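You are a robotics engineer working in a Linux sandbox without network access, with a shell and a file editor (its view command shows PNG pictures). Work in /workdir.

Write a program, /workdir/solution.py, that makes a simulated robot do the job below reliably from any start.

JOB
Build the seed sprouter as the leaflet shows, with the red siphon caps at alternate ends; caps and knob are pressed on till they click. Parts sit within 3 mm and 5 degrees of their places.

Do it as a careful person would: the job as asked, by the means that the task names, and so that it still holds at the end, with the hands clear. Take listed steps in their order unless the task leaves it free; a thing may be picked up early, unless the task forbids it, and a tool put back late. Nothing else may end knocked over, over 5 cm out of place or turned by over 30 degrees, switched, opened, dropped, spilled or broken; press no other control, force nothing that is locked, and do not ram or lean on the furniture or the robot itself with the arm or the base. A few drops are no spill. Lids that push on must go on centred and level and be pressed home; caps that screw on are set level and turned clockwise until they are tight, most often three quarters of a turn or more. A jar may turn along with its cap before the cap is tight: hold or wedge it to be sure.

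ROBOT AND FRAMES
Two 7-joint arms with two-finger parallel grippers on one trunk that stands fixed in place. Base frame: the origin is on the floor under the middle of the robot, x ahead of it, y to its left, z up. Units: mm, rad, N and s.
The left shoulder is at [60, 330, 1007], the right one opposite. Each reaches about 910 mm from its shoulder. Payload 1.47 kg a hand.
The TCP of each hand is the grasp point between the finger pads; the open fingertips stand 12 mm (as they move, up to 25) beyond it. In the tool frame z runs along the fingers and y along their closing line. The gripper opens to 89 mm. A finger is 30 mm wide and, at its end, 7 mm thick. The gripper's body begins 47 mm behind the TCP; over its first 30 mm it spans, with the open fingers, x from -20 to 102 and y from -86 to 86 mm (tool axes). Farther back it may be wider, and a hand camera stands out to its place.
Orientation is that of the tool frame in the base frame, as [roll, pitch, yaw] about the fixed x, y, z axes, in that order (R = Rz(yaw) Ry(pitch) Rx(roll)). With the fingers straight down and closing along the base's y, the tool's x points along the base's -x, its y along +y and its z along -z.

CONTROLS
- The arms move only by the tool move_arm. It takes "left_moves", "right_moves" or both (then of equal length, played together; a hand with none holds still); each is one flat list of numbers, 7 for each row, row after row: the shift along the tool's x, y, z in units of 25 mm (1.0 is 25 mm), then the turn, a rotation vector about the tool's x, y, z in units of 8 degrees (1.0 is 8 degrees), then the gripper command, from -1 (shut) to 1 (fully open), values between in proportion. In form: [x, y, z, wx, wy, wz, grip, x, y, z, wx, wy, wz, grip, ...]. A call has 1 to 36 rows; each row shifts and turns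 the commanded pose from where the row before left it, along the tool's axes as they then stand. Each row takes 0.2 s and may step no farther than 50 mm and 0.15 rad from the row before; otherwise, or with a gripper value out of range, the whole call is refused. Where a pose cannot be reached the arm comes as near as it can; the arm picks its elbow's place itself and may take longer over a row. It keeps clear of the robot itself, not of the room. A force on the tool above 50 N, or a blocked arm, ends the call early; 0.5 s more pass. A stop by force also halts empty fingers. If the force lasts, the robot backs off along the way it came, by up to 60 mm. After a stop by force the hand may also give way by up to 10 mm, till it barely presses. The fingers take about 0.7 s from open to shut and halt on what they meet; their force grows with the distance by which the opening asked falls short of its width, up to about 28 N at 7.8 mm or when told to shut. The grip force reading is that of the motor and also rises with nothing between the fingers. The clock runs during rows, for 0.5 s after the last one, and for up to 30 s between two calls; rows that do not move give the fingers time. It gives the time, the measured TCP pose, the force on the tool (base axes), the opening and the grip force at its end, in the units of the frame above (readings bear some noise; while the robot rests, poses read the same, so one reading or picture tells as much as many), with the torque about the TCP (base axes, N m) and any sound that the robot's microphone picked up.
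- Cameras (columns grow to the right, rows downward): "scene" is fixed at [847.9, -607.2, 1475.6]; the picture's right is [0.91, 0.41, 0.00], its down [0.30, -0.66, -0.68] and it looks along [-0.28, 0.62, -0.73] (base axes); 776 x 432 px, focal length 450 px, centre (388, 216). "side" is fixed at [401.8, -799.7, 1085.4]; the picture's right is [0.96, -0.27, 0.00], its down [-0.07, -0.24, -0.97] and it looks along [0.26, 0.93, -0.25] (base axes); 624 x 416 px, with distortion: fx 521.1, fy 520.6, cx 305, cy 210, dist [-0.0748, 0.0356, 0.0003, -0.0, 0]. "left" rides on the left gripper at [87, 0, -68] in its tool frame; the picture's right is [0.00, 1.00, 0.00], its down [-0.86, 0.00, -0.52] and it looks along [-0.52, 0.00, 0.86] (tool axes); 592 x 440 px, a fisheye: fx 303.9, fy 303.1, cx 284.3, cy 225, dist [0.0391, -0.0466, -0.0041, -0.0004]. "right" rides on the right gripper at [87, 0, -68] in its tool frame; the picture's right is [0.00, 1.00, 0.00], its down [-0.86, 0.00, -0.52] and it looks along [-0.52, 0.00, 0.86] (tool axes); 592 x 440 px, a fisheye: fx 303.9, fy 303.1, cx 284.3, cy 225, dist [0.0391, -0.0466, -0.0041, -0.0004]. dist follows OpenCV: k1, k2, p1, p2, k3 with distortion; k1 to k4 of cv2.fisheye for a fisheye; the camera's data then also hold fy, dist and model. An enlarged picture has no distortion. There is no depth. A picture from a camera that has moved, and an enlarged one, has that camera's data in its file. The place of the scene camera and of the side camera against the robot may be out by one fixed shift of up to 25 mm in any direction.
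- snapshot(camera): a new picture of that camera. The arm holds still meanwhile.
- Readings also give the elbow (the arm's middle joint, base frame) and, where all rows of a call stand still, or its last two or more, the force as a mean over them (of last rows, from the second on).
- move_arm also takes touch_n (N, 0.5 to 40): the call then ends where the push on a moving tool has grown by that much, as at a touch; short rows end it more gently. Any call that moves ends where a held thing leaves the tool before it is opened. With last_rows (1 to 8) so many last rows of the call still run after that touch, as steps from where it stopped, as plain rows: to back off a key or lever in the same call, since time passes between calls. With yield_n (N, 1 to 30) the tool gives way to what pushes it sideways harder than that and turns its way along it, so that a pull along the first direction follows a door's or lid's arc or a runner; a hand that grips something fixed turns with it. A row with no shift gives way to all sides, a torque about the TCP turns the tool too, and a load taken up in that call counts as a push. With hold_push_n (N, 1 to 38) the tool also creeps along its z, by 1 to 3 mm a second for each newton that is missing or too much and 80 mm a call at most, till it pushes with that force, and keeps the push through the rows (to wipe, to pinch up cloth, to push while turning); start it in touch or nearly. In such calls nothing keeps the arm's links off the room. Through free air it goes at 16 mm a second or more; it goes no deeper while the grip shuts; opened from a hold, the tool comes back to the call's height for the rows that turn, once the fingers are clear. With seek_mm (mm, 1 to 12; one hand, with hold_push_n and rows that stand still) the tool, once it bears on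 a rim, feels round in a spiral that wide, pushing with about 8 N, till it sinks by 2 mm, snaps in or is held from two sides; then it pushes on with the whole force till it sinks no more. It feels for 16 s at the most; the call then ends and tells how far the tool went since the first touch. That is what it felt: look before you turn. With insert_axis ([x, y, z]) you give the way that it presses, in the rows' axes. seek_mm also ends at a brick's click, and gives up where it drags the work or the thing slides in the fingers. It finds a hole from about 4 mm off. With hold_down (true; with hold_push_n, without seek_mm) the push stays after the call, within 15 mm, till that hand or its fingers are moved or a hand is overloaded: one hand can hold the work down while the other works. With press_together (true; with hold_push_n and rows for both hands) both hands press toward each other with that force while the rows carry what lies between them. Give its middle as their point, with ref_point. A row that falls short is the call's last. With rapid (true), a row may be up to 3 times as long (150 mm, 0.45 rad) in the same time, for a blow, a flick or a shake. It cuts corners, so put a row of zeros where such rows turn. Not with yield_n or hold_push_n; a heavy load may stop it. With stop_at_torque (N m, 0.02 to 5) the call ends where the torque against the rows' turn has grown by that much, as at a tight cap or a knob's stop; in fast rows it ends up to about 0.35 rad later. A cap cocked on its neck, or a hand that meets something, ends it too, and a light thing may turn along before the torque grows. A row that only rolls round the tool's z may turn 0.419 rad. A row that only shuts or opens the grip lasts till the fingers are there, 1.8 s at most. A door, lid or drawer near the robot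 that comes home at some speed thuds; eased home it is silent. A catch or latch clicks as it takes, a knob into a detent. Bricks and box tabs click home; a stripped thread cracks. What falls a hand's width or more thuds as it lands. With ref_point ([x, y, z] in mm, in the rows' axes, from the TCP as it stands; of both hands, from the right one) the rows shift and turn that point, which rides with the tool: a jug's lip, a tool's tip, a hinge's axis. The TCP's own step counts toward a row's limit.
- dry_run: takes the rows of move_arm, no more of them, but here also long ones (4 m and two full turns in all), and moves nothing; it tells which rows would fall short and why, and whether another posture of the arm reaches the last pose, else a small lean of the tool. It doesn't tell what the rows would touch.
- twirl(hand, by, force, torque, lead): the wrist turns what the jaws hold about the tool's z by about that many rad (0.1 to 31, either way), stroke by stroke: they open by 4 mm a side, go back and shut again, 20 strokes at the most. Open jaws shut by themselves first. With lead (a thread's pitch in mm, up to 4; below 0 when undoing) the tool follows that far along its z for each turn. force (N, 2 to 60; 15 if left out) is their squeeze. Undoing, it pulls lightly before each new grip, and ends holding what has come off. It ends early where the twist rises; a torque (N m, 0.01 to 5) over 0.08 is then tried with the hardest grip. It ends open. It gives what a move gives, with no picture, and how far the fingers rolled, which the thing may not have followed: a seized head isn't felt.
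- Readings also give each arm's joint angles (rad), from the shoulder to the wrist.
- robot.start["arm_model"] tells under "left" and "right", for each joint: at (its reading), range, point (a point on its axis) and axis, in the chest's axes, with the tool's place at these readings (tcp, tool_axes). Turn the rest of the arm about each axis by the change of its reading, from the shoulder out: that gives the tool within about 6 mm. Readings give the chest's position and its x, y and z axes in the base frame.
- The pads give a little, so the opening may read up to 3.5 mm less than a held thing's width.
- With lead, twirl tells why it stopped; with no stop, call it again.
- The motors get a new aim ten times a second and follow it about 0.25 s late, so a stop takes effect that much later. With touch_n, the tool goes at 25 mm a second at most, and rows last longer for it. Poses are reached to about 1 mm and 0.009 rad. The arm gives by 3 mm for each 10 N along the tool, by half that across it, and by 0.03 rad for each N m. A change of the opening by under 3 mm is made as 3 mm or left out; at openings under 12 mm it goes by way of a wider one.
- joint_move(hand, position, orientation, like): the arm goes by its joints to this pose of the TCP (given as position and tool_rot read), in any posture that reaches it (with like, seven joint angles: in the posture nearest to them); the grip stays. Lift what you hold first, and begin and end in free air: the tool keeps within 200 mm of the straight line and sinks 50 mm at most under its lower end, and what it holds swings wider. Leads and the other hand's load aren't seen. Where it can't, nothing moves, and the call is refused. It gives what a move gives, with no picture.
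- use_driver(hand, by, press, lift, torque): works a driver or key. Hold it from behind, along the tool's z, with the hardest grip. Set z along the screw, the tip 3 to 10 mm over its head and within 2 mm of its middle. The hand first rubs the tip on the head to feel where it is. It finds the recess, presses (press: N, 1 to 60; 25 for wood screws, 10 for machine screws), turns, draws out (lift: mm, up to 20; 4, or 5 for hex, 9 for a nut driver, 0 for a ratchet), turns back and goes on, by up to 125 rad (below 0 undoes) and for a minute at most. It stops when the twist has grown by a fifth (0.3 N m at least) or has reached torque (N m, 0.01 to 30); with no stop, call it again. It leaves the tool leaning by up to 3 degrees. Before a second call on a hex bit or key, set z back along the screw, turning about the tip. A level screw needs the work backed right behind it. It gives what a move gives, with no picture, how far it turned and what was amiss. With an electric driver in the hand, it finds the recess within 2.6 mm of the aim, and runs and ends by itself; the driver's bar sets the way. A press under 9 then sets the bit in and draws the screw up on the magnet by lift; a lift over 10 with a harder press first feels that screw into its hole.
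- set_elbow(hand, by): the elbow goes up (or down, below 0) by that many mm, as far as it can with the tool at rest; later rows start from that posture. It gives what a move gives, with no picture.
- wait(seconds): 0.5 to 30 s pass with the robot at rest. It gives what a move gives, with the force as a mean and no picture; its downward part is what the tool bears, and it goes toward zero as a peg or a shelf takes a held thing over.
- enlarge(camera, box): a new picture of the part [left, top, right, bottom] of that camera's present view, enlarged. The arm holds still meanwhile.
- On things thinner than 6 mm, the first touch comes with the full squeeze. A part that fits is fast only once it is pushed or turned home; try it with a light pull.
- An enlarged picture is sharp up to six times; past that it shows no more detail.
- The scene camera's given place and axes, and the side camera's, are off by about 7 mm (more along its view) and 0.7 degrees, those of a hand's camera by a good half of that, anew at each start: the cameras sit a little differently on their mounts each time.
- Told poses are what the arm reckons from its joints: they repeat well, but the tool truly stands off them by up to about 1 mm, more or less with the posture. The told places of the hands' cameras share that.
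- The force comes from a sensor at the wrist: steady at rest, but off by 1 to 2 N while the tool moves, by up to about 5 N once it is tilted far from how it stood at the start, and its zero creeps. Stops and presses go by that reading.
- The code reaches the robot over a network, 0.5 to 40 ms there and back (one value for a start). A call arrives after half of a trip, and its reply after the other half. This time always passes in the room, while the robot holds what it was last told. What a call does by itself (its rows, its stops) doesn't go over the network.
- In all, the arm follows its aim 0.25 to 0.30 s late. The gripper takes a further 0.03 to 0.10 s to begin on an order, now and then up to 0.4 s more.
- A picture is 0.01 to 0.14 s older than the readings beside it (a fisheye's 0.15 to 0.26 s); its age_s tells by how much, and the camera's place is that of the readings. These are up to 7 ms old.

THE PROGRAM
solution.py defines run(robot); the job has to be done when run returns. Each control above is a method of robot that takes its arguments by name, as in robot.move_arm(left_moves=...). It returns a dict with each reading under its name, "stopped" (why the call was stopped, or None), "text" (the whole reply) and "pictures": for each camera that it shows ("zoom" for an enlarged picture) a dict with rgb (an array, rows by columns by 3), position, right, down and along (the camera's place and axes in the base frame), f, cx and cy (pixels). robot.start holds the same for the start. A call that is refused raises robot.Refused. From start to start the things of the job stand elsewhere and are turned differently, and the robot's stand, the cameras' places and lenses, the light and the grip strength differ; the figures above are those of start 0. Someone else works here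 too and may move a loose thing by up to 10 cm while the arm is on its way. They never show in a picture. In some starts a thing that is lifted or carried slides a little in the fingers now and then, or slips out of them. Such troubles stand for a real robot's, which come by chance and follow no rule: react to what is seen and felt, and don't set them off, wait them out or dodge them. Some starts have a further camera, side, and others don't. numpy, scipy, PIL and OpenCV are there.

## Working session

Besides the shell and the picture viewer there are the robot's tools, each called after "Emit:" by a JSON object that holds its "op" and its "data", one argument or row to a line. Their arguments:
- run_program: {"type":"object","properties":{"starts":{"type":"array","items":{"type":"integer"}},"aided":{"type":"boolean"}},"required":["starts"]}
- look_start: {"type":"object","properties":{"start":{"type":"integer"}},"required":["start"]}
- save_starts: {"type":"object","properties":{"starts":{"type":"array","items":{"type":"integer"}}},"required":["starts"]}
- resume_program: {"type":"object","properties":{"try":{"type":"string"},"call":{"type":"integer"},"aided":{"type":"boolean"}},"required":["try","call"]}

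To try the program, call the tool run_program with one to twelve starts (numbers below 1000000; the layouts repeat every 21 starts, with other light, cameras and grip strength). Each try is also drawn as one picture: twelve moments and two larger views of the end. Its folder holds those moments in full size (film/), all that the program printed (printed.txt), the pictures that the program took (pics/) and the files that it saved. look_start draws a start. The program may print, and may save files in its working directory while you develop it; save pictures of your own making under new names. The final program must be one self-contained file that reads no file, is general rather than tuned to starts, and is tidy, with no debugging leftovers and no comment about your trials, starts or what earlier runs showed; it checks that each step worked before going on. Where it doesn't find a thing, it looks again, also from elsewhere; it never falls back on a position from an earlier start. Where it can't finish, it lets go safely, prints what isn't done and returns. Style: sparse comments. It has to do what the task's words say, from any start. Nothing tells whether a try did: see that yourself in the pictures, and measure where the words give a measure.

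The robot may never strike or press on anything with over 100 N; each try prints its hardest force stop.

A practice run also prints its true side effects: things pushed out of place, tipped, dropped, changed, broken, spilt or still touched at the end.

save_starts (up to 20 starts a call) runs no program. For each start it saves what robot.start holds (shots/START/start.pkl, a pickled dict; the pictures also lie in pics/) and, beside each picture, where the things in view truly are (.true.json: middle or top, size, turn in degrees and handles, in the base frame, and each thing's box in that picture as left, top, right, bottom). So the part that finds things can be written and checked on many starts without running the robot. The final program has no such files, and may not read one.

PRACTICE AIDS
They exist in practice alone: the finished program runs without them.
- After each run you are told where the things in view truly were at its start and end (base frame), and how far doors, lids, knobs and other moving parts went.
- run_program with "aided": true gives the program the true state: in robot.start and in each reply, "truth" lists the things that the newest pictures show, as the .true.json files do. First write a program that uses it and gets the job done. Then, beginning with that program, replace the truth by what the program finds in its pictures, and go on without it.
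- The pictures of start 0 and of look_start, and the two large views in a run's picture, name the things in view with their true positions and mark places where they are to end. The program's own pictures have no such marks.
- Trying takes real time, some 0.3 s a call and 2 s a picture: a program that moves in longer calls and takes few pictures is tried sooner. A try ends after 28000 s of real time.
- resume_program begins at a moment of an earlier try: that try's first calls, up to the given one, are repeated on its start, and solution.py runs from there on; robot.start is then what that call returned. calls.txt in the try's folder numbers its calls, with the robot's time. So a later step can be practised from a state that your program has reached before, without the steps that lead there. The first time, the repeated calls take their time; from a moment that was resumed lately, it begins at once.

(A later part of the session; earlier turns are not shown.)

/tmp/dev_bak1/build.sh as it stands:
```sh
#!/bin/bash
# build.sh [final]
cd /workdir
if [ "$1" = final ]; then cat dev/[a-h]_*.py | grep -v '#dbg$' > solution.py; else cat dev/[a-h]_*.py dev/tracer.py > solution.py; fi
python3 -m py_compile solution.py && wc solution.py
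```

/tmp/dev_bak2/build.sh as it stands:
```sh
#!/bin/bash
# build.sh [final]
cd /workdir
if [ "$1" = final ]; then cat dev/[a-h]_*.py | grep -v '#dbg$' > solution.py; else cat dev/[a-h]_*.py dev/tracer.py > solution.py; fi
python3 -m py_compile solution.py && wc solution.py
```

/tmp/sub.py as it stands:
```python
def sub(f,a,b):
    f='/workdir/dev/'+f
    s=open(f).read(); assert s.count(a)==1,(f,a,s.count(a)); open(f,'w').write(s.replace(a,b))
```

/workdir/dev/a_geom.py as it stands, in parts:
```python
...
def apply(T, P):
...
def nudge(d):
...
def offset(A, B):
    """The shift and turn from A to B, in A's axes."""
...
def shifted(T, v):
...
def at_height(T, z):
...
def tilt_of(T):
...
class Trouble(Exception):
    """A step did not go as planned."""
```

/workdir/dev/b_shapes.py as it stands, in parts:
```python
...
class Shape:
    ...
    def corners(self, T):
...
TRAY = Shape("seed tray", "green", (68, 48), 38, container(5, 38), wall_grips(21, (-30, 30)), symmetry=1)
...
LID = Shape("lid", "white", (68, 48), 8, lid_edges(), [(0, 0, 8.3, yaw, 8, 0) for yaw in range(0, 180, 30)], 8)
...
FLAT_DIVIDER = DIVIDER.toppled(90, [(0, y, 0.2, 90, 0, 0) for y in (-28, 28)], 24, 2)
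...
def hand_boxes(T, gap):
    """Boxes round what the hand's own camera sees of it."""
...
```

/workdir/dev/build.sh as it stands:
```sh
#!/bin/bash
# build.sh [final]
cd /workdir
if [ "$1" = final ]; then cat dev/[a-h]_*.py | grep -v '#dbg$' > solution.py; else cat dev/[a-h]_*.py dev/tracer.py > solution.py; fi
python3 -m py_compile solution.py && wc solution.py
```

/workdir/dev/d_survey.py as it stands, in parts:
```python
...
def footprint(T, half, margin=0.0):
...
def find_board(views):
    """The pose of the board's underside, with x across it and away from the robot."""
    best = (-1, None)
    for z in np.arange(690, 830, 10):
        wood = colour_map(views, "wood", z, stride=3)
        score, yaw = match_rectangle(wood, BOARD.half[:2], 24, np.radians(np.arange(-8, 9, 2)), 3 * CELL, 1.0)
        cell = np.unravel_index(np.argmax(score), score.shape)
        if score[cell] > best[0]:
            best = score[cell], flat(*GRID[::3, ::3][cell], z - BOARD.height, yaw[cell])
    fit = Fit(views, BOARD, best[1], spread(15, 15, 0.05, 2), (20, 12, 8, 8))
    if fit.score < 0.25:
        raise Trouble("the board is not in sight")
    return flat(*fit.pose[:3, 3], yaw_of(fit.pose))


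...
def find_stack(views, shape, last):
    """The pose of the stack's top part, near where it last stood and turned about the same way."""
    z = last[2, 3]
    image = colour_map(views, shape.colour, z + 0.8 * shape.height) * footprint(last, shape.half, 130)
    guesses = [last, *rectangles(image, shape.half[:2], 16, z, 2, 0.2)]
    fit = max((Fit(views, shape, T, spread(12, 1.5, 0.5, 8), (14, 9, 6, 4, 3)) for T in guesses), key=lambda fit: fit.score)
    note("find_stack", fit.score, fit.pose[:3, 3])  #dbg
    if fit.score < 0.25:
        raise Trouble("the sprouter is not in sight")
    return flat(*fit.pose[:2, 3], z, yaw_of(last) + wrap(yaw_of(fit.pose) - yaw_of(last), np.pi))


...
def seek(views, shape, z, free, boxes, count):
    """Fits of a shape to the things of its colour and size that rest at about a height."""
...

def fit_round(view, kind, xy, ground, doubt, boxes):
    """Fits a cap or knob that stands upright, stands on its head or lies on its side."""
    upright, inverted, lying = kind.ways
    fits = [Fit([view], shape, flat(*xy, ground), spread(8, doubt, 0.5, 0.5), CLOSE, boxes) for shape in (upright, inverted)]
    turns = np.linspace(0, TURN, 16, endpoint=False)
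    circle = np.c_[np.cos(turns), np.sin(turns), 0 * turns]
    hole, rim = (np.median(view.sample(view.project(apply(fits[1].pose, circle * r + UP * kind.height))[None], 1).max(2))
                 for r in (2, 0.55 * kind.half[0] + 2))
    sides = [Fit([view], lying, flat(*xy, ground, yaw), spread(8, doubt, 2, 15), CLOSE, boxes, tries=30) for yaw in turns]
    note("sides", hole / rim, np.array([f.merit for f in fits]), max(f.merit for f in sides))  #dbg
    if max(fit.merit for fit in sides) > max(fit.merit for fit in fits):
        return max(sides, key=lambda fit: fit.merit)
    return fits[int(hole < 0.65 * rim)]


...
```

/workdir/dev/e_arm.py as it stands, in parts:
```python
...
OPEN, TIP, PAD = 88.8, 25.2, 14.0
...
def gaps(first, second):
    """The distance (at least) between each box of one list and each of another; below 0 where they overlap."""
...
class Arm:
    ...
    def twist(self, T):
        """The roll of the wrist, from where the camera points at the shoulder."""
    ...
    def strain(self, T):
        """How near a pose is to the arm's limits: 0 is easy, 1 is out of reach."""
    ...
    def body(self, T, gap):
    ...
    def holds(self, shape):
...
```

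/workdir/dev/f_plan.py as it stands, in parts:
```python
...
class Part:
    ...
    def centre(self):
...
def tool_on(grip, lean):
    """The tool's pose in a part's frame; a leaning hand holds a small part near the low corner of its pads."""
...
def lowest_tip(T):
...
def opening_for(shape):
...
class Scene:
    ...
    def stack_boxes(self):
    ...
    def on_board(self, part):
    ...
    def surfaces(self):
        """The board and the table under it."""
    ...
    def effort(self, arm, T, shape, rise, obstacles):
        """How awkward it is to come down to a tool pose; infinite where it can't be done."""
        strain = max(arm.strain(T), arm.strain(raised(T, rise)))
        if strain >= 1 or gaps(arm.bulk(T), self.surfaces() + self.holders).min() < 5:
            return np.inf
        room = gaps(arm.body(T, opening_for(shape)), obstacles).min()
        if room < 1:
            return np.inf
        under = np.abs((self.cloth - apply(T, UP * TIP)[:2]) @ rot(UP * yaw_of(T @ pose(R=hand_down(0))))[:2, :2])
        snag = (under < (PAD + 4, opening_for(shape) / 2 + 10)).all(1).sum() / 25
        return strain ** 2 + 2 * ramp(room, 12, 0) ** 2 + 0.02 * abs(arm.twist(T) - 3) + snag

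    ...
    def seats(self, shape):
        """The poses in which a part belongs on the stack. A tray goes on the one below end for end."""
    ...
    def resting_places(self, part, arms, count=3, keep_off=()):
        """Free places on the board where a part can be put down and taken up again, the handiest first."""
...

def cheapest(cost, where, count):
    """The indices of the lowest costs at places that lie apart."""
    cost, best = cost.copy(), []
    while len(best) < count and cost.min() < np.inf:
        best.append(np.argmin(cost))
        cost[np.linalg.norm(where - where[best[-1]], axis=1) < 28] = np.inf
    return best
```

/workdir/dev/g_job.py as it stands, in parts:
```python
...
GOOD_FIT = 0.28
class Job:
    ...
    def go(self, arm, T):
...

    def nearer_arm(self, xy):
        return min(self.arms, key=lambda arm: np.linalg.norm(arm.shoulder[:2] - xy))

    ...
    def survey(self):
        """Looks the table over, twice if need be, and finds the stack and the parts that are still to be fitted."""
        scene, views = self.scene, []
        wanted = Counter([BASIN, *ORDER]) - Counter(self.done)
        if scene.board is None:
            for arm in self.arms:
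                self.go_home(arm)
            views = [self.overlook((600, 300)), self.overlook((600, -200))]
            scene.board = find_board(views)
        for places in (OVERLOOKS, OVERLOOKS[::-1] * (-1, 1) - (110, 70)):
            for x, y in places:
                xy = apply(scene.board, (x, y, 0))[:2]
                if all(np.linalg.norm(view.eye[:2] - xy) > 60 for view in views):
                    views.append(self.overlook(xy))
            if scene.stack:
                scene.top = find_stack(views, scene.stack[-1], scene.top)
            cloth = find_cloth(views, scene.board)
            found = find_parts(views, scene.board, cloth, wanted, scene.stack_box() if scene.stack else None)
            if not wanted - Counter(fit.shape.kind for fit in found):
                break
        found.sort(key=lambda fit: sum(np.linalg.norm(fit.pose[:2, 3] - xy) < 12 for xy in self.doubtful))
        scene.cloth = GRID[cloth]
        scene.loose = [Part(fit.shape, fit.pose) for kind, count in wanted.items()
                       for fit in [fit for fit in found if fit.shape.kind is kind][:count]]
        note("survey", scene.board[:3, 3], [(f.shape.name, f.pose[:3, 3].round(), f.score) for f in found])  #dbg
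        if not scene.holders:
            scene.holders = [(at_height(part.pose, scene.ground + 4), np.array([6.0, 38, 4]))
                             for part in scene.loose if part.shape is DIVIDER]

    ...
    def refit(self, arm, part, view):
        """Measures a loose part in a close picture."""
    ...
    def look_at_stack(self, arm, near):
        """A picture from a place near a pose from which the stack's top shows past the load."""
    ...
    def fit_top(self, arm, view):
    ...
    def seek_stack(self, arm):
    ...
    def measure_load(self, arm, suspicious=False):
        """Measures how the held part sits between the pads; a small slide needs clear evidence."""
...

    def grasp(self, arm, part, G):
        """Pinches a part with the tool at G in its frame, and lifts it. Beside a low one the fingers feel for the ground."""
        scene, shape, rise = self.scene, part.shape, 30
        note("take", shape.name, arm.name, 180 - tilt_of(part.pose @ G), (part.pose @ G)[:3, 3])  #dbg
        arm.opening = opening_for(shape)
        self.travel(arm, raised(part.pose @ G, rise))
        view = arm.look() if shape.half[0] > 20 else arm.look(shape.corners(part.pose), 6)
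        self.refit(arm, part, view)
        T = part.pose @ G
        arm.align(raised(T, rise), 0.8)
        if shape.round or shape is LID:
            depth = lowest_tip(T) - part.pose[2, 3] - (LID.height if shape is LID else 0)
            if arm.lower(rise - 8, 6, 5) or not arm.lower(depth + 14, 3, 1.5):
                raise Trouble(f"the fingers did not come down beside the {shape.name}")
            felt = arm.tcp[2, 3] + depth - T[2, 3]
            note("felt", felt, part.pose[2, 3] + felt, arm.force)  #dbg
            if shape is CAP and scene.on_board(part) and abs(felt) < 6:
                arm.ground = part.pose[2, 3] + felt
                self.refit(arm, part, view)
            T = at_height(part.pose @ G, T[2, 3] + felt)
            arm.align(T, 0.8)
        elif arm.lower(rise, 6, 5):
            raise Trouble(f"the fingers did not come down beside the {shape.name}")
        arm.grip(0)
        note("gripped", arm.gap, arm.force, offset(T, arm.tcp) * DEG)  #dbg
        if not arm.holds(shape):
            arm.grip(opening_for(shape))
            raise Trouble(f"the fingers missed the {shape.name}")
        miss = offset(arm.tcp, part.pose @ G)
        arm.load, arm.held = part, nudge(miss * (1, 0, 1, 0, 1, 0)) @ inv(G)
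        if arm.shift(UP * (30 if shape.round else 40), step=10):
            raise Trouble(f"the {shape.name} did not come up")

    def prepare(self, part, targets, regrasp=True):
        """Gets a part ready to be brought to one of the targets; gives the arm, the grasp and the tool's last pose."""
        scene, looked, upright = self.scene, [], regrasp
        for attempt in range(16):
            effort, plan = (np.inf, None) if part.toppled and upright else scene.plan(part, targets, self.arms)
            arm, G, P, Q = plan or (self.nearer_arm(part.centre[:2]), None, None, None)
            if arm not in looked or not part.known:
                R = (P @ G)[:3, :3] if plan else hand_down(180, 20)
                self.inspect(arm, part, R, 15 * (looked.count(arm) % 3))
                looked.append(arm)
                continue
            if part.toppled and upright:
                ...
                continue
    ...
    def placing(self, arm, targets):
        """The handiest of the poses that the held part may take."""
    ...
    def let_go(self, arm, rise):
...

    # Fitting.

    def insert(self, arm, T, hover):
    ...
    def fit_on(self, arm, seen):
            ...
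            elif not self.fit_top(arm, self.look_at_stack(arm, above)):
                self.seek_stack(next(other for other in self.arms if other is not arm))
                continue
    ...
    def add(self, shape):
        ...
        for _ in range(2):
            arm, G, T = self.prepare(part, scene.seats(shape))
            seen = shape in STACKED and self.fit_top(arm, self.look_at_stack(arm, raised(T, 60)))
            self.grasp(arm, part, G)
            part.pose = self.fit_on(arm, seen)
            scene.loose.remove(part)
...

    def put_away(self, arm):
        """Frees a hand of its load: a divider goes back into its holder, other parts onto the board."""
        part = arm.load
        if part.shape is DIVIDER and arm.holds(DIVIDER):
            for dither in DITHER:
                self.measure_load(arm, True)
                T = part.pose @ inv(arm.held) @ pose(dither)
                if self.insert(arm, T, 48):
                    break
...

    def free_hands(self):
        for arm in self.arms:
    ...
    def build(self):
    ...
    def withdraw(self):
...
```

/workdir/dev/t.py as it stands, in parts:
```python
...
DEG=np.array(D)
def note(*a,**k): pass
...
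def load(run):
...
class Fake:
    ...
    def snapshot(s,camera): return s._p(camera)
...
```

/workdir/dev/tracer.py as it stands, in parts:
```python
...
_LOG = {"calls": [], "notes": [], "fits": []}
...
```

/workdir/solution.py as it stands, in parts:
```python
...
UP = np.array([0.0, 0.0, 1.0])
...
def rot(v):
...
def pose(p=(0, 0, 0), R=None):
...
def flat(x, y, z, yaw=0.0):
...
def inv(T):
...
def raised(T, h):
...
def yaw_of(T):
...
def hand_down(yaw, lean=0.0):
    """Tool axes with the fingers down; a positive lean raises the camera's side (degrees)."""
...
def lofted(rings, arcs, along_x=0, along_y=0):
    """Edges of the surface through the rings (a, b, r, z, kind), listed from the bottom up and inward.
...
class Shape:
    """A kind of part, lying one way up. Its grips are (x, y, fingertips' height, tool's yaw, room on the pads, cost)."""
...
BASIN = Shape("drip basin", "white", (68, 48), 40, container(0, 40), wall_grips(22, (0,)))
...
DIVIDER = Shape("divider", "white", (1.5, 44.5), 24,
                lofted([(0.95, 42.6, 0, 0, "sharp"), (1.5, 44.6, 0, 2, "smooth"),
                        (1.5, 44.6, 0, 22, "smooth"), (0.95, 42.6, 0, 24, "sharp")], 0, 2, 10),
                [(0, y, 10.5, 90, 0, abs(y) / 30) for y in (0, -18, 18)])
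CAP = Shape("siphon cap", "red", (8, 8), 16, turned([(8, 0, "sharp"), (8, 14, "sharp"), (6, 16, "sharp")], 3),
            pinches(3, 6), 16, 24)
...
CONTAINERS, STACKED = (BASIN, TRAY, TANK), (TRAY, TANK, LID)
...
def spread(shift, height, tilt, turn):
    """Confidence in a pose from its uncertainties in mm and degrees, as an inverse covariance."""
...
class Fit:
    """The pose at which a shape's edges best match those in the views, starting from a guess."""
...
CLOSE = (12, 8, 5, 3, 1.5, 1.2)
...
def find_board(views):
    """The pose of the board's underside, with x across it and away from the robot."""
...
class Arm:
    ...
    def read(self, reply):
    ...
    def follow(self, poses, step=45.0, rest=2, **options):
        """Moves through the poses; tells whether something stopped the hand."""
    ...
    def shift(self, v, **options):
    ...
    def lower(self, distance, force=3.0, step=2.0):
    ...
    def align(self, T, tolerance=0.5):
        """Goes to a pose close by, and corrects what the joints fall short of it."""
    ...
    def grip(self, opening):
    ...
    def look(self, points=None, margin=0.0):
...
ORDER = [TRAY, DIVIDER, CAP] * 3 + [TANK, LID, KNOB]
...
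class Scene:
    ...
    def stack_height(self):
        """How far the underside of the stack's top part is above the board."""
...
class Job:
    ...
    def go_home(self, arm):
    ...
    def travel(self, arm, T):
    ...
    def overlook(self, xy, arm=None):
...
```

View /tmp/m.png

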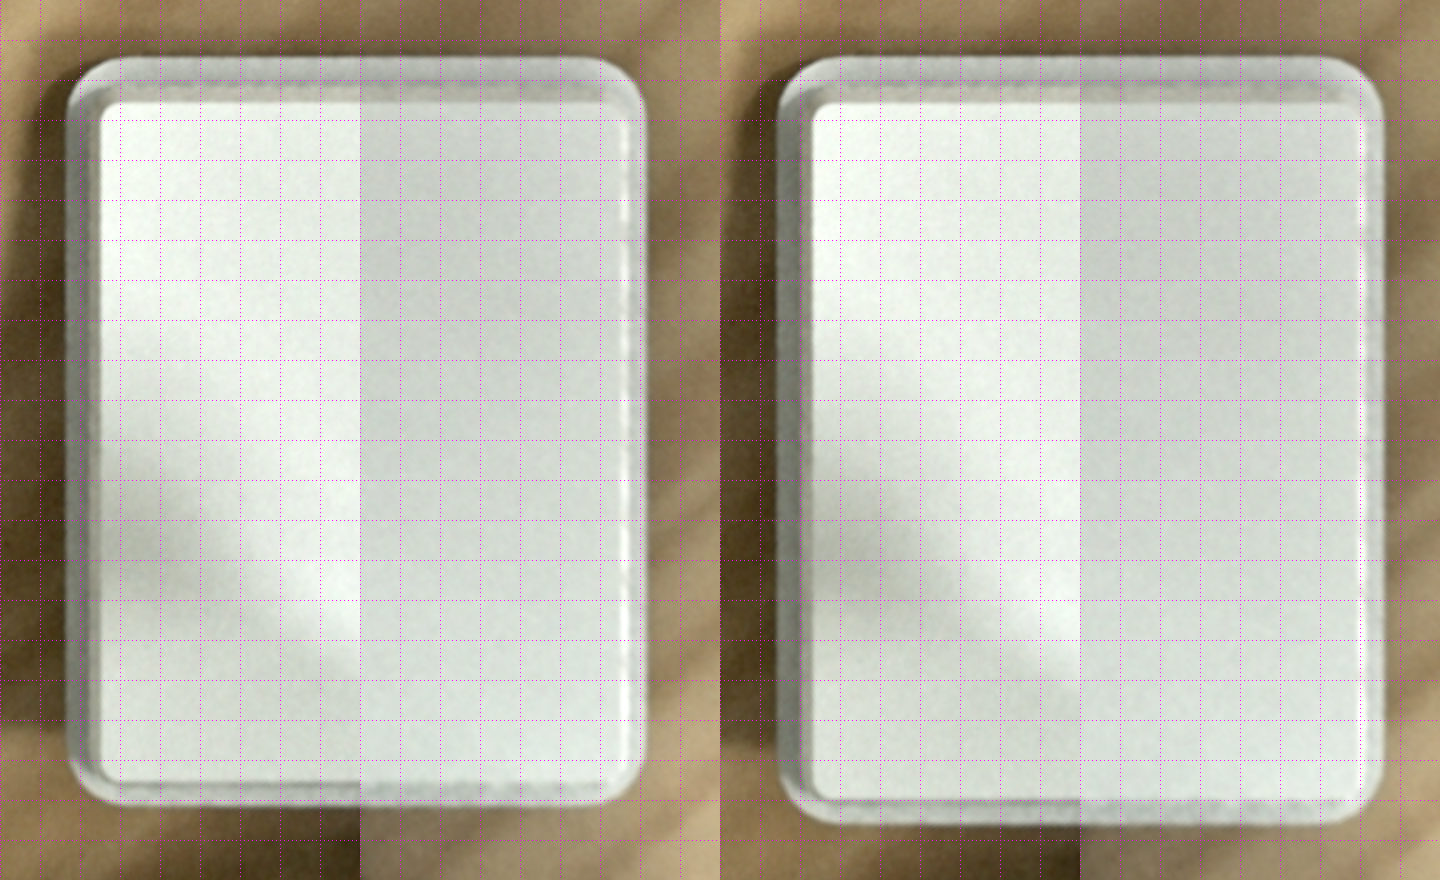

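```bash
cd /workdir/dev; cat >> tracer.py <<'EOF'


def _resumed(robot, folder, call, done):
    "A job in the state of an earlier try; development only."
    L = _pickle.load(open(f"/workdir/runs/{folder}/log.pkl", "rb"))
    now, robot.start = robot.start, L["start"]
    _LOG["start"] = L["start"]
    job = Job(robot)
    for arm in job.arms:
        arm.read(now)
        arm.aim, arm.opening = arm.tcp, arm.gap if arm.gap > 1 else 0
    job.done = [BASIN, *ORDER][:done]
    scene = job.scene
    scene.stack = [s for s in job.done if s in (BASIN, *STACKED)]
    scene.divided = bool(done) and job.done[-1] in (DIVIDER, CAP)
    truths = [t for c in L["calls"][:call] for t in c[2].get("truth", [])]
    basin = [t for t in truths if t["name"] == "drip basin"][-1]
    z = 756 + scene.stack_height()
    if done:
        top = [t for t in truths if abs(t["foot_top_z"][0] - z) < 3 and np.hypot(*np.subtract(t["centre"], basin["centre"])[:2]) < 8
               and t["size"][0] > 100][-1]
        scene.top = flat(*top["centre"][:2], z, np.radians(top["yaw"]))
    firsts = {tuple(t["centre"]): t for c in L["calls"][:25] for t in c[2].get("truth", []) if t["name"] == "divider"}
    scene.holders = [(flat(*t["centre"][:2], 760, np.radians(t["yaw"])), np.array([6.0, 38, 4])) for t in firsts.values()]
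    return job
EOF
cat > exp.sh <<'EOF'
#!/bin/bash
# exp.sh file : solution.py with _run replaced by the one in file
cd /workdir; cat dev/[a-h]_*.py dev/tracer.py $1 > solution.py; python3 -m py_compile solution.py
EOF
chmod +x exp.sh
cat > /tmp/x1.py <<'EOF'


def _run(robot):
    job = _resumed(robot, "009_start16", 348, 11)
    for a in job.arms: job.go_home(a)
    job.scene.board = find_board([job.overlook((600, 300)), job.overlook((600, -200))])
    arm = job.arms[1]
    def truth():
        r = robot.snapshot(camera=arm.name)
        t = [t for t in r["truth"] if t["name"] == "sprouter lid"]
        print([(t["centre"], t["yaw"], t["tilt"]) for t in t], arm.tcp[:3, 3].round(1), arm.force, arm.gap, arm.stopped)
    sh = Shape('x','white',(68,48),8,lofted([(68,48,8,11,'sharp'),(68,48,8,14,'sharp')],3,10,7))
    P = flat(739, 35, 756, np.radians(-62))
    best = min((P @ pose((0, 0, 14 + 12), hand_down(y)) for y in (0, 180)), key=arm.strain)
    G = inv(P) @ best
    job.travel(arm, raised(best, 110))
    v = arm.look()
    f = Fit([v], sh, P, spread(8, 1, 1, 5), CLOSE); print(f.score, f.pose[:3, 3], np.degrees(yaw_of(f.pose)))
    job.travel(arm, raised(f.pose @ G, 40))
    f = Fit([arm.look()], sh, f.pose, spread(8, 1, 1, 5), CLOSE); print(f.score, f.pose[:3, 3], np.degrees(yaw_of(f.pose)))
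    T = flat(*f.pose[:3, 3], yaw_of(f.pose)) @ G
    job.travel(arm, raised(T, 12)); arm.align(raised(T, 12), 0.4); truth()
    arm.lower(18, 3, 1); truth()
    for i in range(4):
        arm.shift(-UP * 1.5); truth()
    arm.grip(0); truth()
    arm.shift(UP * 40, step=10); truth()
    job.travel(arm, pose((600, 150, 1050), hand_down(180))); truth()
    arm.follow([pose((600, 150, 1050), rot((-1.5, 0, 0)) @ hand_down(180))]); truth()
EOF
./exp.sh /tmp/x1.py; sed -n 345,350p /workdir/runs/009_start16/calls.txt | cut -c1-150
```

```text
345 532.8 s move_arm
346 532.8 s snapshot
347 534.8 s move_arm
348 534.8 s snapshot
349 541.8 s move_arm
350 544.6 s move_arm
```

Emit:
{"op": "resume_program", "data": {
  "try": "009_start16",
  "call": 348,
  "aided": true
}}

```text
start 16: the program ran to its end; ended at 535 s after 0 calls; force stops 0; side effects: none; picture: runs/015_start16/film.png
truly, at the start (base frame, mm): drip basin middle [675.0, 181.0, 776.0], turned 179.0 degrees; seed tray middle [740.0, 381.0, 775.0], turned -90.0 degrees; divider middle [735.0, -57.0, 768.0], turned -90.0 degrees; seed tray middle [610.0, 381.0, 775.0], turned -90.0 degrees; divider middle [735.0, -102.0, 768.0], turned -90.0 degrees; seed tray middle [795.0, 590.0, 775.0], turned 60.0 degrees; divider middle [736.0, -147.0, 768.0], turned -90.0 degrees; water tank middle [599.0, 637.0, 772.0], turned -170.0 degrees; sprouter lid middle [735.0, 45.0, 765.0], turned -90.0 degrees; siphon cap middle [550.0, 119.0, 764.0], turned -154.0 degrees; siphon cap middle [559.0, 40.0, 764.0], turned -60.0 degrees; siphon cap middle [637.0, -60.0, 764.0], turned 33.0 degrees; lid knob middle [666.0, -193.0, 767.0], turned -11.0 degrees; sprouter board middle [675.0, 213.0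, 752.0], turned -90.0 degrees; checked napkin middle [720.0, -292.0, 761.0], its own corners [[727.0, -247.0, 741.0], [617.0, -270.0, 742.0], [745.0, -300.0, 780.0], [809.0, -346.0, 741.0]], 27% lying open
truly, at the end (base frame, mm): drip basin middle [579.0, -27.0, 776.0], turned 90.0 degrees; seed tray middle [580.0, -28.0, 843.0], turned 90.0 degrees; divider middle [580.0, -27.0, 809.0], turned -90.0 degrees; seed tray middle [580.0, -27.0, 810.0], turned -90.0 degrees; divider middle [581.0, -27.0, 842.0], turned -90.0 degrees; seed tray middle [581.0, -27.0, 876.0], turned -90.0 degrees; divider middle [581.0, -27.0, 875.0], turned -90.0 degrees; water tank middle [581.0, -27.0, 909.0], turned 90.0 degrees; sprouter lid middle [739.0, 35.0, 765.0], turned -62.0 degrees; siphon cap middle [580.0, -71.0, 805.0], turned -109.0 degrees; siphon cap middle [581.0, -71.0, 871.0], turned -136.0 degrees; siphon cap middle [581.0, 16.0, 838.0], turned -27.0 degrees; lid knob middle [666.0, -193.0, 767.0], turned -11.0 degrees; door lever middle [389.0, 872.0, 1021.0], turned to -0.0 degrees (shut 0.0, open 40.0)
truly, parts that move: door lever turns from 0 (shut) to 40 (open) degrees: -0 at the start, -0 to -0 on the way, -0 at the end
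Traceback (most recent call last):
  File "solution.py", line 1622, in run
    _run(_Spy(robot))
    ~~~~^^^^^^^^^^^^^
  File "solution.py", line 1658, in _run
    job = _resumed(robot, "009_start16", 348, 11)
  File "solution.py", line 1649, in _resumed
    top = [t for t in truths if abs(t["foot_top_z"][0] - z) < 3 and np.hypot(*np.subtract(t["centre"], basin["centre"])[:2]) < 8
                                    ~^^^^^^^^^^^^^^
KeyError: 'foot_top_z'

calls 0 pictures 0 cpu 0
```

```bash
cd /workdir/dev; sed -i 's/abs(t\["foot_top_z"\]\[0\] - z)/abs(t.get("foot_top_z", [0])[0] - z)/' tracer.py; ./exp.sh /tmp/x1.py
```

```text
(no output)
```

Emit:
{"op": "resume_program", "data": {
  "try": "009_start16",
  "call": 348,
  "aided": true
}}

```text
start 16: the program ran to its end; ended at 550 s after 12 calls; force stops 0; side effects: none; picture: runs/016_start16/film.png
truly, at the start (base frame, mm): drip basin middle [675.0, 181.0, 776.0], turned 179.0 degrees; seed tray middle [740.0, 381.0, 775.0], turned -90.0 degrees; divider middle [735.0, -57.0, 768.0], turned -90.0 degrees; seed tray middle [610.0, 381.0, 775.0], turned -90.0 degrees; divider middle [735.0, -102.0, 768.0], turned -90.0 degrees; seed tray middle [795.0, 590.0, 775.0], turned 60.0 degrees; divider middle [736.0, -147.0, 768.0], turned -90.0 degrees; water tank middle [599.0, 637.0, 772.0], turned -170.0 degrees; sprouter lid middle [735.0, 45.0, 765.0], turned -90.0 degrees; siphon cap middle [550.0, 119.0, 764.0], turned -154.0 degrees; siphon cap middle [559.0, 40.0, 764.0], turned -60.0 degrees; siphon cap middle [637.0, -60.0, 764.0], turned 33.0 degrees; lid knob middle [666.0, -193.0, 767.0], turned -11.0 degrees; sprouter board middle [675.0, 213.0, 752.0], turned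 -90.0 degrees; checked napkin middle [720.0, -292.0, 761.0], its own corners [[727.0, -247.0, 741.0], [617.0, -270.0, 742.0], [745.0, -300.0, 780.0], [809.0, -346.0, 741.0]], 27% lying open
truly, at the end (base frame, mm): drip basin middle [579.0, -27.0, 776.0], turned 90.0 degrees; seed tray middle [580.0, -28.0, 843.0], turned 90.0 degrees; seed tray middle [580.0, -27.0, 810.0], turned -90.0 degrees; seed tray middle [581.0, -27.0, 876.0], turned -90.0 degrees; water tank middle [581.0, -27.0, 909.0], turned 90.0 degrees; sprouter lid middle [739.0, 35.0, 765.0], turned -62.0 degrees; lid knob middle [666.0, -193.0, 767.0], turned -11.0 degrees; sprouter board middle [675.0, 213.0, 752.0], turned -90.0 degrees
truly, parts that move: door lever turns from 0 (shut) to 40 (open) degrees: -0 at the start, -0 to -0 on the way, -0 at the end
 "solution.py", line 1622, in run
    _run(_Spy(robot))
    ~~~~^^^^^^^^^^^^^
  File "solution.py", line 1670, in _run
    job.travel(arm, raised(best, 110))
    ~~~~~~~~~~^^^^^^^^^^^^^^^^^^^^^^^^
  File "solution.py", line 1136, in travel
    self.go(arm, T)
    ~~~~~~~^^^^^^^^
  File "solution.py", line 1117, in go
    way = self.scene.route(arm, T) if self.scene.board is not None else arm.sweep(arm.aim, T)
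          ~~~~~~~~~~~~~~~~^^^^^^^^
  File "solution.py", line 992, in route
    raise Trouble("there is no clear way for the hand")
<run_path>.Trouble: there is no clear way for the hand

calls 12 pictures 6 cpu 1
```

```bash
cd /workdir/dev; python3 - <<'EOF'
exec(open('/workdir/dev/t.py').read())
L=load('009_start16')
class R: start=L['start']
for h in ('left','right'):
    a=Arm(R,h); P=flat(739,35,756,np.radians(-62))
    for x in (0,-30,30):
      print(h,x,[(round(a.strain(P@pose((x,0,26+d),hand_down(y))),2),round(np.degrees(a.twist(P@pose((0,0,26),hand_down(y)))))) for y in (0,180) for d in (0,110)])
EOF
```

```text
left 0 [(np.float64(1.0), 321), (np.float64(1.0), 321), (np.float64(1.0), 141), (np.float64(1.0), 141)]
left -30 [(np.float64(1.0), 321), (np.float64(1.0), 321), (np.float64(1.0), 141), (np.float64(1.0), 141)]
left 30 [(np.float64(1.0), 321), (np.float64(1.0), 321), (np.float64(1.0), 141), (np.float64(1.0), 141)]
right 0 [(np.float64(1.0), 90), (np.float64(1.0), 90), (np.float64(1.0), 270), (np.float64(1.0), 270)]
right -30 [(np.float64(1.0), 90), (np.float64(1.0), 90), (np.float64(1.0), 270), (np.float64(1.0), 270)]
right 30 [(np.float64(1.0), 90), (np.float64(1.0), 90), (np.float64(1.0), 270), (np.float64(1.0), 270)]
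```

```bash
cd /workdir/dev; cat > /tmp/e.py <<'EOF'
exec(open('/tmp/sub.py').read())
# survey: the stack's top
sub('d_survey.py','''    """The pose of the stack's top part, near where it last stood and turned about the same way."""''',
 '''    """The pose of the stack's top part, near where it last stood and turned about the same way; unchanged if it is covered."""''')
sub('d_survey.py','''    if fit.score < 0.25:
        raise Trouble("the sprouter is not in sight")
''','''    if fit.score < 0.3:
        return last
''')
sub('d_survey.py','''def fit_round(''','''def find_fallen(views, kind, top, z, boxes):
    """The fit of a part that has fallen onto the stack, if there is one."""
    free = footprint(top, BASIN.half, 60 if kind in STACKED else 0)
    fits = [fit for shape in kind.ways[:1 if kind.round else None] for fit in seek(views, shape, z, free, boxes, 0)]
    note("fallen", [(fit.score, fit.pose[:3, 3]) for fit in fits])  #dbg
    return sorted((fit for fit in fits if fit.score > (0.35 if kind in STACKED else 0.22)), key=lambda fit: fit.score)[-1:]


def fit_round(''')
sub('g_job.py','''            if not wanted - Counter(''','''            if scene.stack:
                kind = ORDER[len(self.done) - 1]
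                found = find_fallen(views, kind, scene.top, scene.seats(kind)[0][2, 3], scene.stack_boxes()[1:]) + found
            if not wanted - Counter(''')
# plan
sub('f_plan.py','''        room = gaps(arm.body(T, opening_for(shape)), obstacles).min()
''','''        edge = self.surfaces()[:1] if lowest_tip(T) < self.ground - 5 else []
        room = gaps(arm.body(T, opening_for(shape)), obstacles + edge).min()
''')
sub('f_plan.py','''

def cheapest(''','''
    def meeting(self, giver, taker):
        """The tools' poses in which one hand takes by its faces a divider that the other holds by its edges."""
        obstacles = self.obstacles(giver.load) + self.surfaces()
        held = giver.held @ FLAT_DIVIDER.frame @ pose(DIVIDER.middle)
        ways = [held @ pose(R=np.diag(signs)) @ pose(-DIVIDER.middle) for signs in ((1, 1, 1), (-1, 1, -1), (1, -1, -1), (-1, -1, 1))]
        grasps = [(D, tool_on(grip, 0)) for D in ways for grip in DIVIDER.grips
                  if np.linalg.norm(apply(D, (0, grip[1], 12))[:2]) > 38]
        best = np.inf, None
        for x, y, z, yaw in itertools.product((590, 650), range(-200, 201, 100), range(100, 301, 50), (150, 180, 210)):
            A = pose((x, y, self.ground + z), hand_down(yaw) @ rot((giver.side * np.pi / 4, 0, 0)))
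            for D, G in grasps:
                B = A @ D @ G
                poses = [(arm, T @ pose(-UP * back)) for arm, T in ((giver, A), (taker, B)) for back in (0, 50)]
                cost = sum(arm.strain(T) ** 2 for arm, T in poses) + z / 300 + 10 * (B[2, 2] > 0)
                if cost < min(best[0], 3) and gaps(giver.body(A, 40) + taker.body(B, 16), obstacles).min() > 25:
                    best = cost, (A, D, G)
        if not best[1]:
            raise Trouble("the hands can't meet")
        return best[1]


def cheapest(''')
s=open('/workdir/dev/g_job.py').read()
a=s.index('    def grasp(self'); b=s.index('    def prepare(self')
s=s[:a]+'''    def grasp(self, arm, part, G):
        """Pinches a part with the tool at G in its frame, and lifts it.

        Beside a low part the fingers feel for the ground; beside cloth they come in from the free side.
        """
        scene, shape, rise = self.scene, part.shape, 30
        note("take", shape.name, arm.name, 180 - tilt_of(part.pose @ G), (part.pose @ G)[:3, 3])  #dbg
        arm.opening = opening_for(shape)
        self.travel(arm, raised(part.pose @ G, rise))
        view = arm.look() if shape.half[0] > 20 else arm.look(shape.corners(part.pose), 6)
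        self.refit(arm, part, view)
        T = part.pose @ G
        aside = (apply(T, UP * TIP) - part.centre) * (1.6, 1.6, 0)
        aside *= shape.round and (np.linalg.norm(scene.cloth - part.centre[:2], axis=1) < 30).any()
        arm.align(shifted(T, aside + UP * rise), 0.8)
        low = shape.round or shape in (LID, FLAT_DIVIDER)
        if arm.lower(rise - 8 * low, 6, 5):
            raise Trouble(f"the fingers did not come down beside the {shape.name}")
        if shape is FLAT_DIVIDER:
            arm.lower(18, 3, 1.5)
        elif low:
            depth = lowest_tip(T) - part.pose[2, 3] - (LID.height if shape is LID else 0)
            if not arm.lower(depth + 14, 3, 1.5):
                raise Trouble(f"the {shape.name} does not rest where it seemed to")
            felt = arm.tcp[2, 3] + depth - T[2, 3]
            note("felt", felt, part.pose[2, 3] + felt, arm.force)  #dbg
            if shape is CAP and scene.on_board(part) and abs(felt) < 6:
                arm.ground = part.pose[2, 3] + felt
                self.refit(arm, part, view)
            T = at_height(part.pose @ G, T[2, 3] + felt)
            arm.align(T, 0.8)
        arm.grip(0)
        note("gripped", arm.gap, arm.force, offset(T, arm.tcp) * DEG)  #dbg
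        if not arm.holds(shape):
            arm.grip(opening_for(shape))
            raise Trouble(f"the fingers missed the {shape.name}")
        miss = offset(arm.tcp, part.pose @ G)
        arm.load, arm.held = part, nudge(miss * (1, 0, 1, 0, 1, 0)) @ inv(G)
        if arm.follow([shifted(arm.aim, aside + UP * 3), shifted(arm.aim, aside + UP * 40)], step=10):
            raise Trouble(f"the {shape.name} did not come up")

'''+s[b:]
a=s.index('    def put_away(self'); b=s.index('    def free_hands(self')
s=s[:a]+'''    def put_away(self, arm):
        """Frees a hand of its load, wherever that sits between the fingers, just above the board."""
        Q = self.placing(arm, self.scene.resting_places(arm.load, [arm], 12))
        self.travel(arm, raised(Q @ inv(arm.held), 40))
        arm.lower(55)
        self.let_go(arm, 35)

'''+s[b:]
open('/workdir/dev/g_job.py','w').write(s)
sub('g_job.py','''    # Fitting.
''','''    def hand_over(self, part):
        """Takes a divider that lies flat by its edges and passes it to the other hand; gives that hand."""
        giver, G, _ = self.prepare(part, [part.pose], False)
        taker = self.other(giver)
        self.grasp(giver, part, G)
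        self.measure_load(giver, True)
        A, D, G = self.scene.meeting(giver, taker)
        self.travel(giver, A)
        taker.opening = opening_for(DIVIDER) + 4
        self.go(taker, A @ D @ G @ pose(-UP * 45))
        guess = giver.tcp @ D
        fit = Fit([taker.look(DIVIDER.corners(guess), 8)], DIVIDER, guess, spread(2, 2, 3, 3), CLOSE[1:],
                  hand_boxes(giver.tcp, giver.gap))
        note("offered", fit.score, fit.count, offset(guess, fit.pose) * DEG, view=taker.look(DIVIDER.corners(guess), 8), fit=fit)  #dbg
        B = (fit.pose if fit.score > GOOD_FIT else guess) @ G
        taker.align(B @ pose(-UP * 20))
        if not giver.holds(FLAT_DIVIDER) or taker.follow([taker.aim @ pose(UP * 20)], step=4, touch_n=5):
            taker.follow([taker.aim @ pose(-UP * 45)], step=10)
            raise Trouble("the divider was not passed on")
        taker.grip(0)
        part.shape, part.pose = DIVIDER, B @ inv(G)
        taker.load, taker.held, giver.load = part, inv(G), None
        giver.grip(opening_for(FLAT_DIVIDER))
        giver.follow([giver.aim @ pose(-UP * 50)], step=10)
        self.measure_load(taker, True)
        return taker

    # Fitting.
''')
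sub('g_job.py','''    def nearer_arm(self, xy):''','''    def other(self, arm):
        return self.arms[arm is self.arms[0]]

    def nearer_arm(self, xy):''')
sub('g_job.py','self.seek_stack(next(other for other in self.arms if other is not arm))','self.seek_stack(self.other(arm))')
sub('g_job.py','''            arm, G, T = self.prepare(part, scene.seats(shape))
            seen = shape in STACKED and self.fit_top(arm, self.look_at_stack(arm, raised(T, 60)))
            self.grasp(arm, part, G)
''','''            if part.shape is FLAT_DIVIDER:
                arm, seen = self.hand_over(part), False
            else:
                arm, G, T = self.prepare(part, scene.seats(shape))
                seen = shape in STACKED and self.fit_top(arm, self.look_at_stack(arm, raised(T, 60)))
                self.grasp(arm, part, G)
''')
EOF
python3 /tmp/e.py; ./build.sh; python3 - <<'EOF'
exec(open('/workdir/dev/t.py').read())
import time
L=load('014_start9')
class R: start=L['start']
arms=[Arm(R,'right'),Arm(R,'left')]
S=Scene(); S.board=flat(674,120,740); S.stack=[BASIN,TRAY,TRAY]; S.top=flat(579,101,756+35+33,np.pi/2)
for g in (0,1):
  for grip in FLAT_DIVIDER.grips:
    for lean in (0,16,-24):
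        G=tool_on(grip,lean); a,b=arms[g],arms[1-g]
        a.held=inv(G); a.load=Part(FLAT_DIVIDER,np.eye(4)); t0=time.time()
        A,D,G2=S.meeting(a,b); B=A@D@G2
        print(a.name,grip[1],lean,A[:3,3],A[:3,2],B[:3,3],B[:3,2],B[:3,0],'strain %.2f %.2f'%(a.strain(A),b.strain(B)),'gap %.1f'%gaps(a.body(A,40),b.body(B,19)).min(),'%.1fs'%(time.time()-t0))
EOF
```

```text
 1718 10517 82648 solution.py
right -28 0 [ 590. -200.  856.] [-0.   -0.71 -0.71] [ 544.   -233.66  855.86] [-0.    0.71 -0.71] [ 1. -0. -0.] strain 0.00 1.00 gap -58.5 0.1s
right -28 16 [ 590. -200.  856.] [-0.   -0.71 -0.71] [ 545.08 -227.35  862.17] [-0.    0.71 -0.71] [ 0.96 -0.19 -0.19] strain 0.00 1.00 gap -63.1 0.1s
right -28 -24 [ 590. -200.  856.] [ 0.35 -0.61 -0.71] [ 580.48 -263.98  838.87] [-0.35  0.61 -0.71] [0.65 0.71 0.29] strain 0.00 1.00 gap -0.9 0.1s
right 28 0 [ 590. -200.  856.] [-0.   -0.71 -0.71] [ 636.   -233.66  855.86] [-0.    0.71 -0.71] [ 1. -0. -0.] strain 0.00 1.00 gap -12.4 0.1s
right 28 16 [ 590. -200.  856.] [-0.   -0.71 -0.71] [ 633.51 -245.28  844.23] [-0.    0.71 -0.71] [ 0.96 -0.19 -0.19] strain 0.00 1.00 gap -3.7 0.1s
right 28 -24 [ 590. -200.  856.] [-0.   -0.71 -0.71] [ 633.81 -224.19  865.33] [-0.    0.71 -0.71] [0.91 0.29 0.29] strain 0.00 1.00 gap -21.6 0.1s
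left -28 0 [ 590. -200.  856.] [ 0.    0.71 -0.71] [ 544.   -166.34  855.86] [ 0.   -0.71 -0.71] [ 1. -0.  0.] strain 1.00 0.00 gap -27.8 0.1s
left -28 16 [ 590. -200.  856.] [ 0.    0.71 -0.71] [ 545.08 -172.65  862.17] [ 0.   -0.71 -0.71] [ 0.96  0.19 -0.19] strain 1.00 0.00 gap -30.8 0.1s
left -28 -24 [ 590. -200.  856.] [ 0.    0.71 -0.71] [ 549.76 -149.35  838.87] [ 0.   -0.71 -0.71] [ 0.91 -0.29  0.29] strain 1.00 0.00 gap -22.9 0.1s
left 28 0 [ 590. -200.  856.] [-0.35  0.61 -0.71] [ 613.01 -147.85  855.86] [ 0.35 -0.61 -0.71] [0.87 0.5  0.  ] strain 1.00 0.00 gap 5.0 0.1s
left 28 16 [ 650. -200.  856.] [-0.35  0.61 -0.71] [ 665.04 -139.03  844.23] [ 0.35 -0.61 -0.71] [ 0.74  0.65 -0.19] strain 1.00 0.00 gap 15.8 0.1s
left 28 -24 [ 590. -200.  856.] [-0.35  0.61 -0.71] [ 615.85 -157.15  865.33] [ 0.35 -0.61 -0.71] [0.93 0.21 0.29] strain 1.00 0.00 gap -7.7 0.1s
```

```bash
cd /workdir/dev; cat > /tmp/e.py <<'EOF'
exec(open('/tmp/sub.py').read())
sub('f_plan.py','rot((giver.side * np.pi / 4, 0, 0))','rot((-giver.side * np.pi / 4, 0, 0))')
sub('f_plan.py','''                cost = sum(arm.strain(T) ** 2 for arm, T in poses) + z / 300 + 10 * (B[2, 2] > 0)
                if cost < min(best[0], 3) and gaps(giver.body(A, 40) + taker.body(B, 16), obstacles).min() > 25:
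                    best = cost, (A, D, G)
''','''                strain = max(arm.strain(T) for arm, T in poses)
                cost = strain + z / 400 + abs(y) / 1000 + abs(yaw - 180) / 300
                if cost < best[0] and strain < 0.9 and B[2, 2] < 0:
                    hands = giver.body(A, 40), taker.body(B, 20)
                    if gaps(*hands).min() > 3 and gaps(hands[0] + hands[1], obstacles).min() > 25:
                        best = cost, (A, D, G)
''')
EOF
python3 /tmp/e.py; ./build.sh; cat > /tmp/v.py <<'EOF'
exec(open('/workdir/dev/t.py').read())
import time
L=load('014_start9')
class R: start=L['start']
arms=[Arm(R,'right'),Arm(R,'left')]
S=Scene(); S.board=flat(674,120,740); S.stack=[BASIN,TRAY,TRAY]; S.top=flat(579,101,756+35+33,np.pi/2)
for g in (0,1):
  for grip in FLAT_DIVIDER.grips:
    for lean in (0,16,32,-24):
        G=tool_on(grip,lean); a,b=arms[g],arms[1-g]
        a.held=inv(G); a.load=Part(FLAT_DIVIDER,np.eye(4)); t0=time.time()
        try: A,D,G2=S.meeting(a,b); B=A@D@G2
        except Trouble: print(a.name,grip[1],lean,'none'); continue
        print(a.name,grip[1],lean,A[:3,3],A[:3,2],B[:3,3],B[:3,2],B[:3,0],'strain %.2f %.2f'%(a.strain(A),b.strain(B)),'gap %.1f'%gaps(a.body(A,40),b.body(B,19)).min(),'%.1fs'%(time.time()-t0))
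EOF
python3 /tmp/v.py
```

```text
 1721 10537 82817 solution.py
right -28 0 [650.   0. 956.] [ 0.    0.71 -0.71] [604.    33.66 955.86] [ 0.   -0.71 -0.71] [ 1. -0.  0.] strain 0.00 0.00 gap 11.7 0.2s
right -28 16 none
right -28 32 none
right -28 -24 [650.   0. 956.] [ 0.    0.71 -0.71] [609.76  50.65 938.87] [ 0.   -0.71 -0.71] [ 0.91 -0.29  0.29] strain 0.00 0.00 gap 8.5 0.1s
right 28 0 [650.   0. 906.] [ 0.    0.71 -0.71] [696.    33.66 905.86] [ 0.   -0.71 -0.71] [ 1. -0.  0.] strain 0.00 0.00 gap 10.5 0.1s
right 28 16 [650.   0. 906.] [ 0.    0.71 -0.71] [693.51  45.28 894.23] [ 0.   -0.71 -0.71] [ 0.96  0.19 -0.19] strain 0.00 0.00 gap 15.8 0.1s
right 28 32 none
right 28 -24 none
left -28 0 [ 650. -100.  856.] [-0.   -0.71 -0.71] [ 604.   -133.66  855.86] [-0.    0.71 -0.71] [ 1. -0. -0.] strain 0.09 0.00 gap 11.7 0.1s
left -28 16 none
left -28 32 none
left -28 -24 [ 650. -100.  856.] [-0.   -0.71 -0.71] [ 609.76 -150.65  838.87] [-0.    0.71 -0.71] [0.91 0.29 0.29] strain 0.09 0.00 gap 8.5 0.1s
left 28 0 [ 650. -100.  856.] [-0.   -0.71 -0.71] [ 696.   -133.66  855.86] [-0.    0.71 -0.71] [ 1. -0. -0.] strain 0.09 0.00 gap 10.5 0.1s
left 28 16 [ 650. -100.  856.] [-0.   -0.71 -0.71] [ 693.51 -145.28  844.23] [-0.    0.71 -0.71] [ 0.96 -0.19 -0.19] strain 0.09 0.00 gap 15.8 0.1s
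left 28 32 none
left 28 -24 none
```

```bash
cd /workdir/dev; cat > /tmp/e.py <<'EOF'
exec(open('/tmp/sub.py').read())
sub('f_plan.py','''        grasps = [(D, tool_on(grip, 0)) for D in ways for grip in DIVIDER.grips
                  if np.linalg.norm(apply(D, (0, grip[1], 12))[:2]) > 38]
''','''        grasps = [(D, tool_on(grip, lean), lean) for D in ways for grip in DIVIDER.grips[1:] for lean in (0, -16, 16)]
''')
sub('f_plan.py','''            for D, G in grasps:
''','''            for D, G, lean in grasps:
''')
sub('f_plan.py','abs(yaw - 180) / 300','abs(yaw - 180) / 300 + abs(lean) / 50')
EOF
python3 /tmp/e.py; ./build.sh; python3 /tmp/v.py | cut -c1-150
cat > /tmp/x2.py <<'EOF'


def _run(robot):
    job = _resumed(robot, "014_start9", 173, 5)
    job.build()
    job.withdraw()
EOF
./exp.sh /tmp/x2.py
```

```text
 1720 10542 82805 solution.py
right -28 0 [650.   0. 956.] [ 0.    0.71 -0.71] [604.    33.66 955.86] [ 0.   -0.71 -0.71] [ 1. -0.  0.] strain 0.00 0.00 gap 11.7 0.8s
right -28 16 [ 590.  200. 1006.] [ 0.    0.71 -0.71] [ 538.4   228.04 1015.56] [ 0.26 -0.63 -0.73] [0.92 0.38 0.01] strain 0.00 0.00 gap 10.4 0.9s
right -28 32 none
right -28 -24 [650.   0. 956.] [ 0.    0.71 -0.71] [609.76  50.65 938.87] [ 0.   -0.71 -0.71] [ 0.91 -0.29  0.29] strain 0.00 0.00 gap 8.5 0.8s
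right 28 0 [650.   0. 906.] [ 0.    0.71 -0.71] [696.    33.66 905.86] [ 0.   -0.71 -0.71] [ 1. -0.  0.] strain 0.00 0.00 gap 10.5 0.8s
right 28 16 [650.   0. 906.] [ 0.    0.71 -0.71] [693.51  45.28 894.23] [ 0.   -0.71 -0.71] [ 0.96  0.19 -0.19] strain 0.00 0.00 gap 15.8 0.8s
right 28 32 [590.   0. 956.] [ 0.    0.71 -0.71] [625.77  55.48 934.03] [-0.   -0.71 -0.71] [ 0.85  0.37 -0.37] strain 0.00 0.00 gap 17.6 0.8s
right 28 -24 none
left -28 0 [ 650. -100.  856.] [-0.   -0.71 -0.71] [ 604.   -133.66  855.86] [-0.    0.71 -0.71] [ 1. -0. -0.] strain 0.09 0.00 gap 11.7 0.8s
left -28 16 [ 590. -200. 1006.] [-0.   -0.71 -0.71] [ 538.4  -228.04 1015.56] [ 0.26  0.63 -0.73] [ 0.92 -0.38  0.01] strain 0.00 0.00 gap 10.4 0.9s
left -28 32 none
left -28 -24 [ 650. -100.  856.] [-0.   -0.71 -0.71] [ 609.76 -150.65  838.87] [-0.    0.71 -0.71] [0.91 0.29 0.29] strain 0.09 0.00 gap 8.5 0.8s
left 28 0 [ 650. -100.  856.] [-0.   -0.71 -0.71] [ 696.   -133.66  855.86] [-0.    0.71 -0.71] [ 1. -0. -0.] strain 0.09 0.00 gap 10.5 0.8s
left 28 16 [ 650. -100.  856.] [-0.   -0.71 -0.71] [ 693.51 -145.28  844.23] [-0.    0.71 -0.71] [ 0.96 -0.19 -0.19] strain 0.09 0.00 gap 15.8 0.8s
left 28 32 [ 650. -100.  856.] [-0.   -0.71 -0.71] [ 685.77 -155.48  834.03] [ 0.    0.71 -0.71] [ 0.85 -0.37 -0.37] strain 0.09 0.00 gap 17.6 0.8s
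left 28 -24 none
```

Emit:
{"op": "resume_program", "data": {
  "try": "014_start9",
  "call": 173,
  "aided": true
}}

```text
start 9: the program ran to its end; ended at 518 s after 108 calls; force stops 0; side effects: none; picture: runs/017_start9/film.png
truly, at the start (base frame, mm): drip basin middle [729.0, 120.0, 776.0], turned -90.0 degrees; seed tray middle [740.0, 288.0, 775.0], turned -90.0 degrees; divider middle [734.0, -150.0, 768.0], turned -90.0 degrees; seed tray middle [586.0, 274.0, 775.0], turned 160.0 degrees; divider middle [734.0, -195.0, 768.0], turned -90.0 degrees; seed tray middle [835.0, 478.0, 772.0], turned 76.0 degrees; divider middle [734.0, -240.0, 768.0], turned -90.0 degrees; water tank middle [666.0, 515.0, 775.0], turned -111.0 degrees; sprouter lid middle [734.0, -48.0, 765.0], turned -90.0 degrees; siphon cap middle [587.0, -14.0, 764.0], turned -168.0 degrees; siphon cap middle [561.0, -79.0, 764.0], turned -53.0 degrees; siphon cap middle [632.0, -110.0, 764.0], turned -21.0 degrees; lid knob middle [642.0, -161.0, 767.0], turned -74.0 degrees; sprouter board middle [674.0, 120.0, 752.0], turned -90.0 degrees
truly, at the end (base frame, mm): drip basin middle [579.0, 102.0, 776.0], turned -90.0 degrees; seed tray middle [579.0, 101.0, 843.0], turned -89.0 degrees; divider middle [579.0, 101.0, 809.0], turned -90.0 degrees; seed tray middle [579.0, 101.0, 810.0], turned 90.0 degrees; divider middle [648.0, -22.0, 762.0], turned -179.0 degrees; seed tray middle [835.0, 478.0, 772.0], turned 76.0 degrees; divider middle [734.0, -240.0, 768.0], turned -90.0 degrees; water tank middle [666.0, 515.0, 775.0], turned -111.0 degrees; sprouter lid middle [734.0, -48.0, 765.0], turned -90.0 degrees; siphon cap middle [579.0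, 145.0, 805.0], turned 177.0 degrees; siphon cap middle [561.0, -79.0, 764.0], turned -53.0 degrees; siphon cap middle [632.0, -110.0, 764.0], turned -21.0 degrees; lid knob middle [642.0, -161.0, 767.0], turned -74.0 degrees; door lever middle [389.0, 772.0, 1021.0], turned to -0.0 degrees (shut 0.0, open 40.0)
truly, parts that move: door lever turns from 0 (shut) to 40 (open) degrees: -0 at the start, -0 to -0 on the way, -0 at the end
trouble: no grasp serves for the divider
trouble: no grasp serves for the divider
trouble: no grasp serves for the divider
trouble: no grasp serves for the divider
trouble: no grasp serves for the divider
Stopped, as no grasp serves for the divider. Not fitted: divider, siphon cap, seed tray, divider, siphon cap, water tank, lid, knob.
calls 108 pictures 45 cpu 62
```

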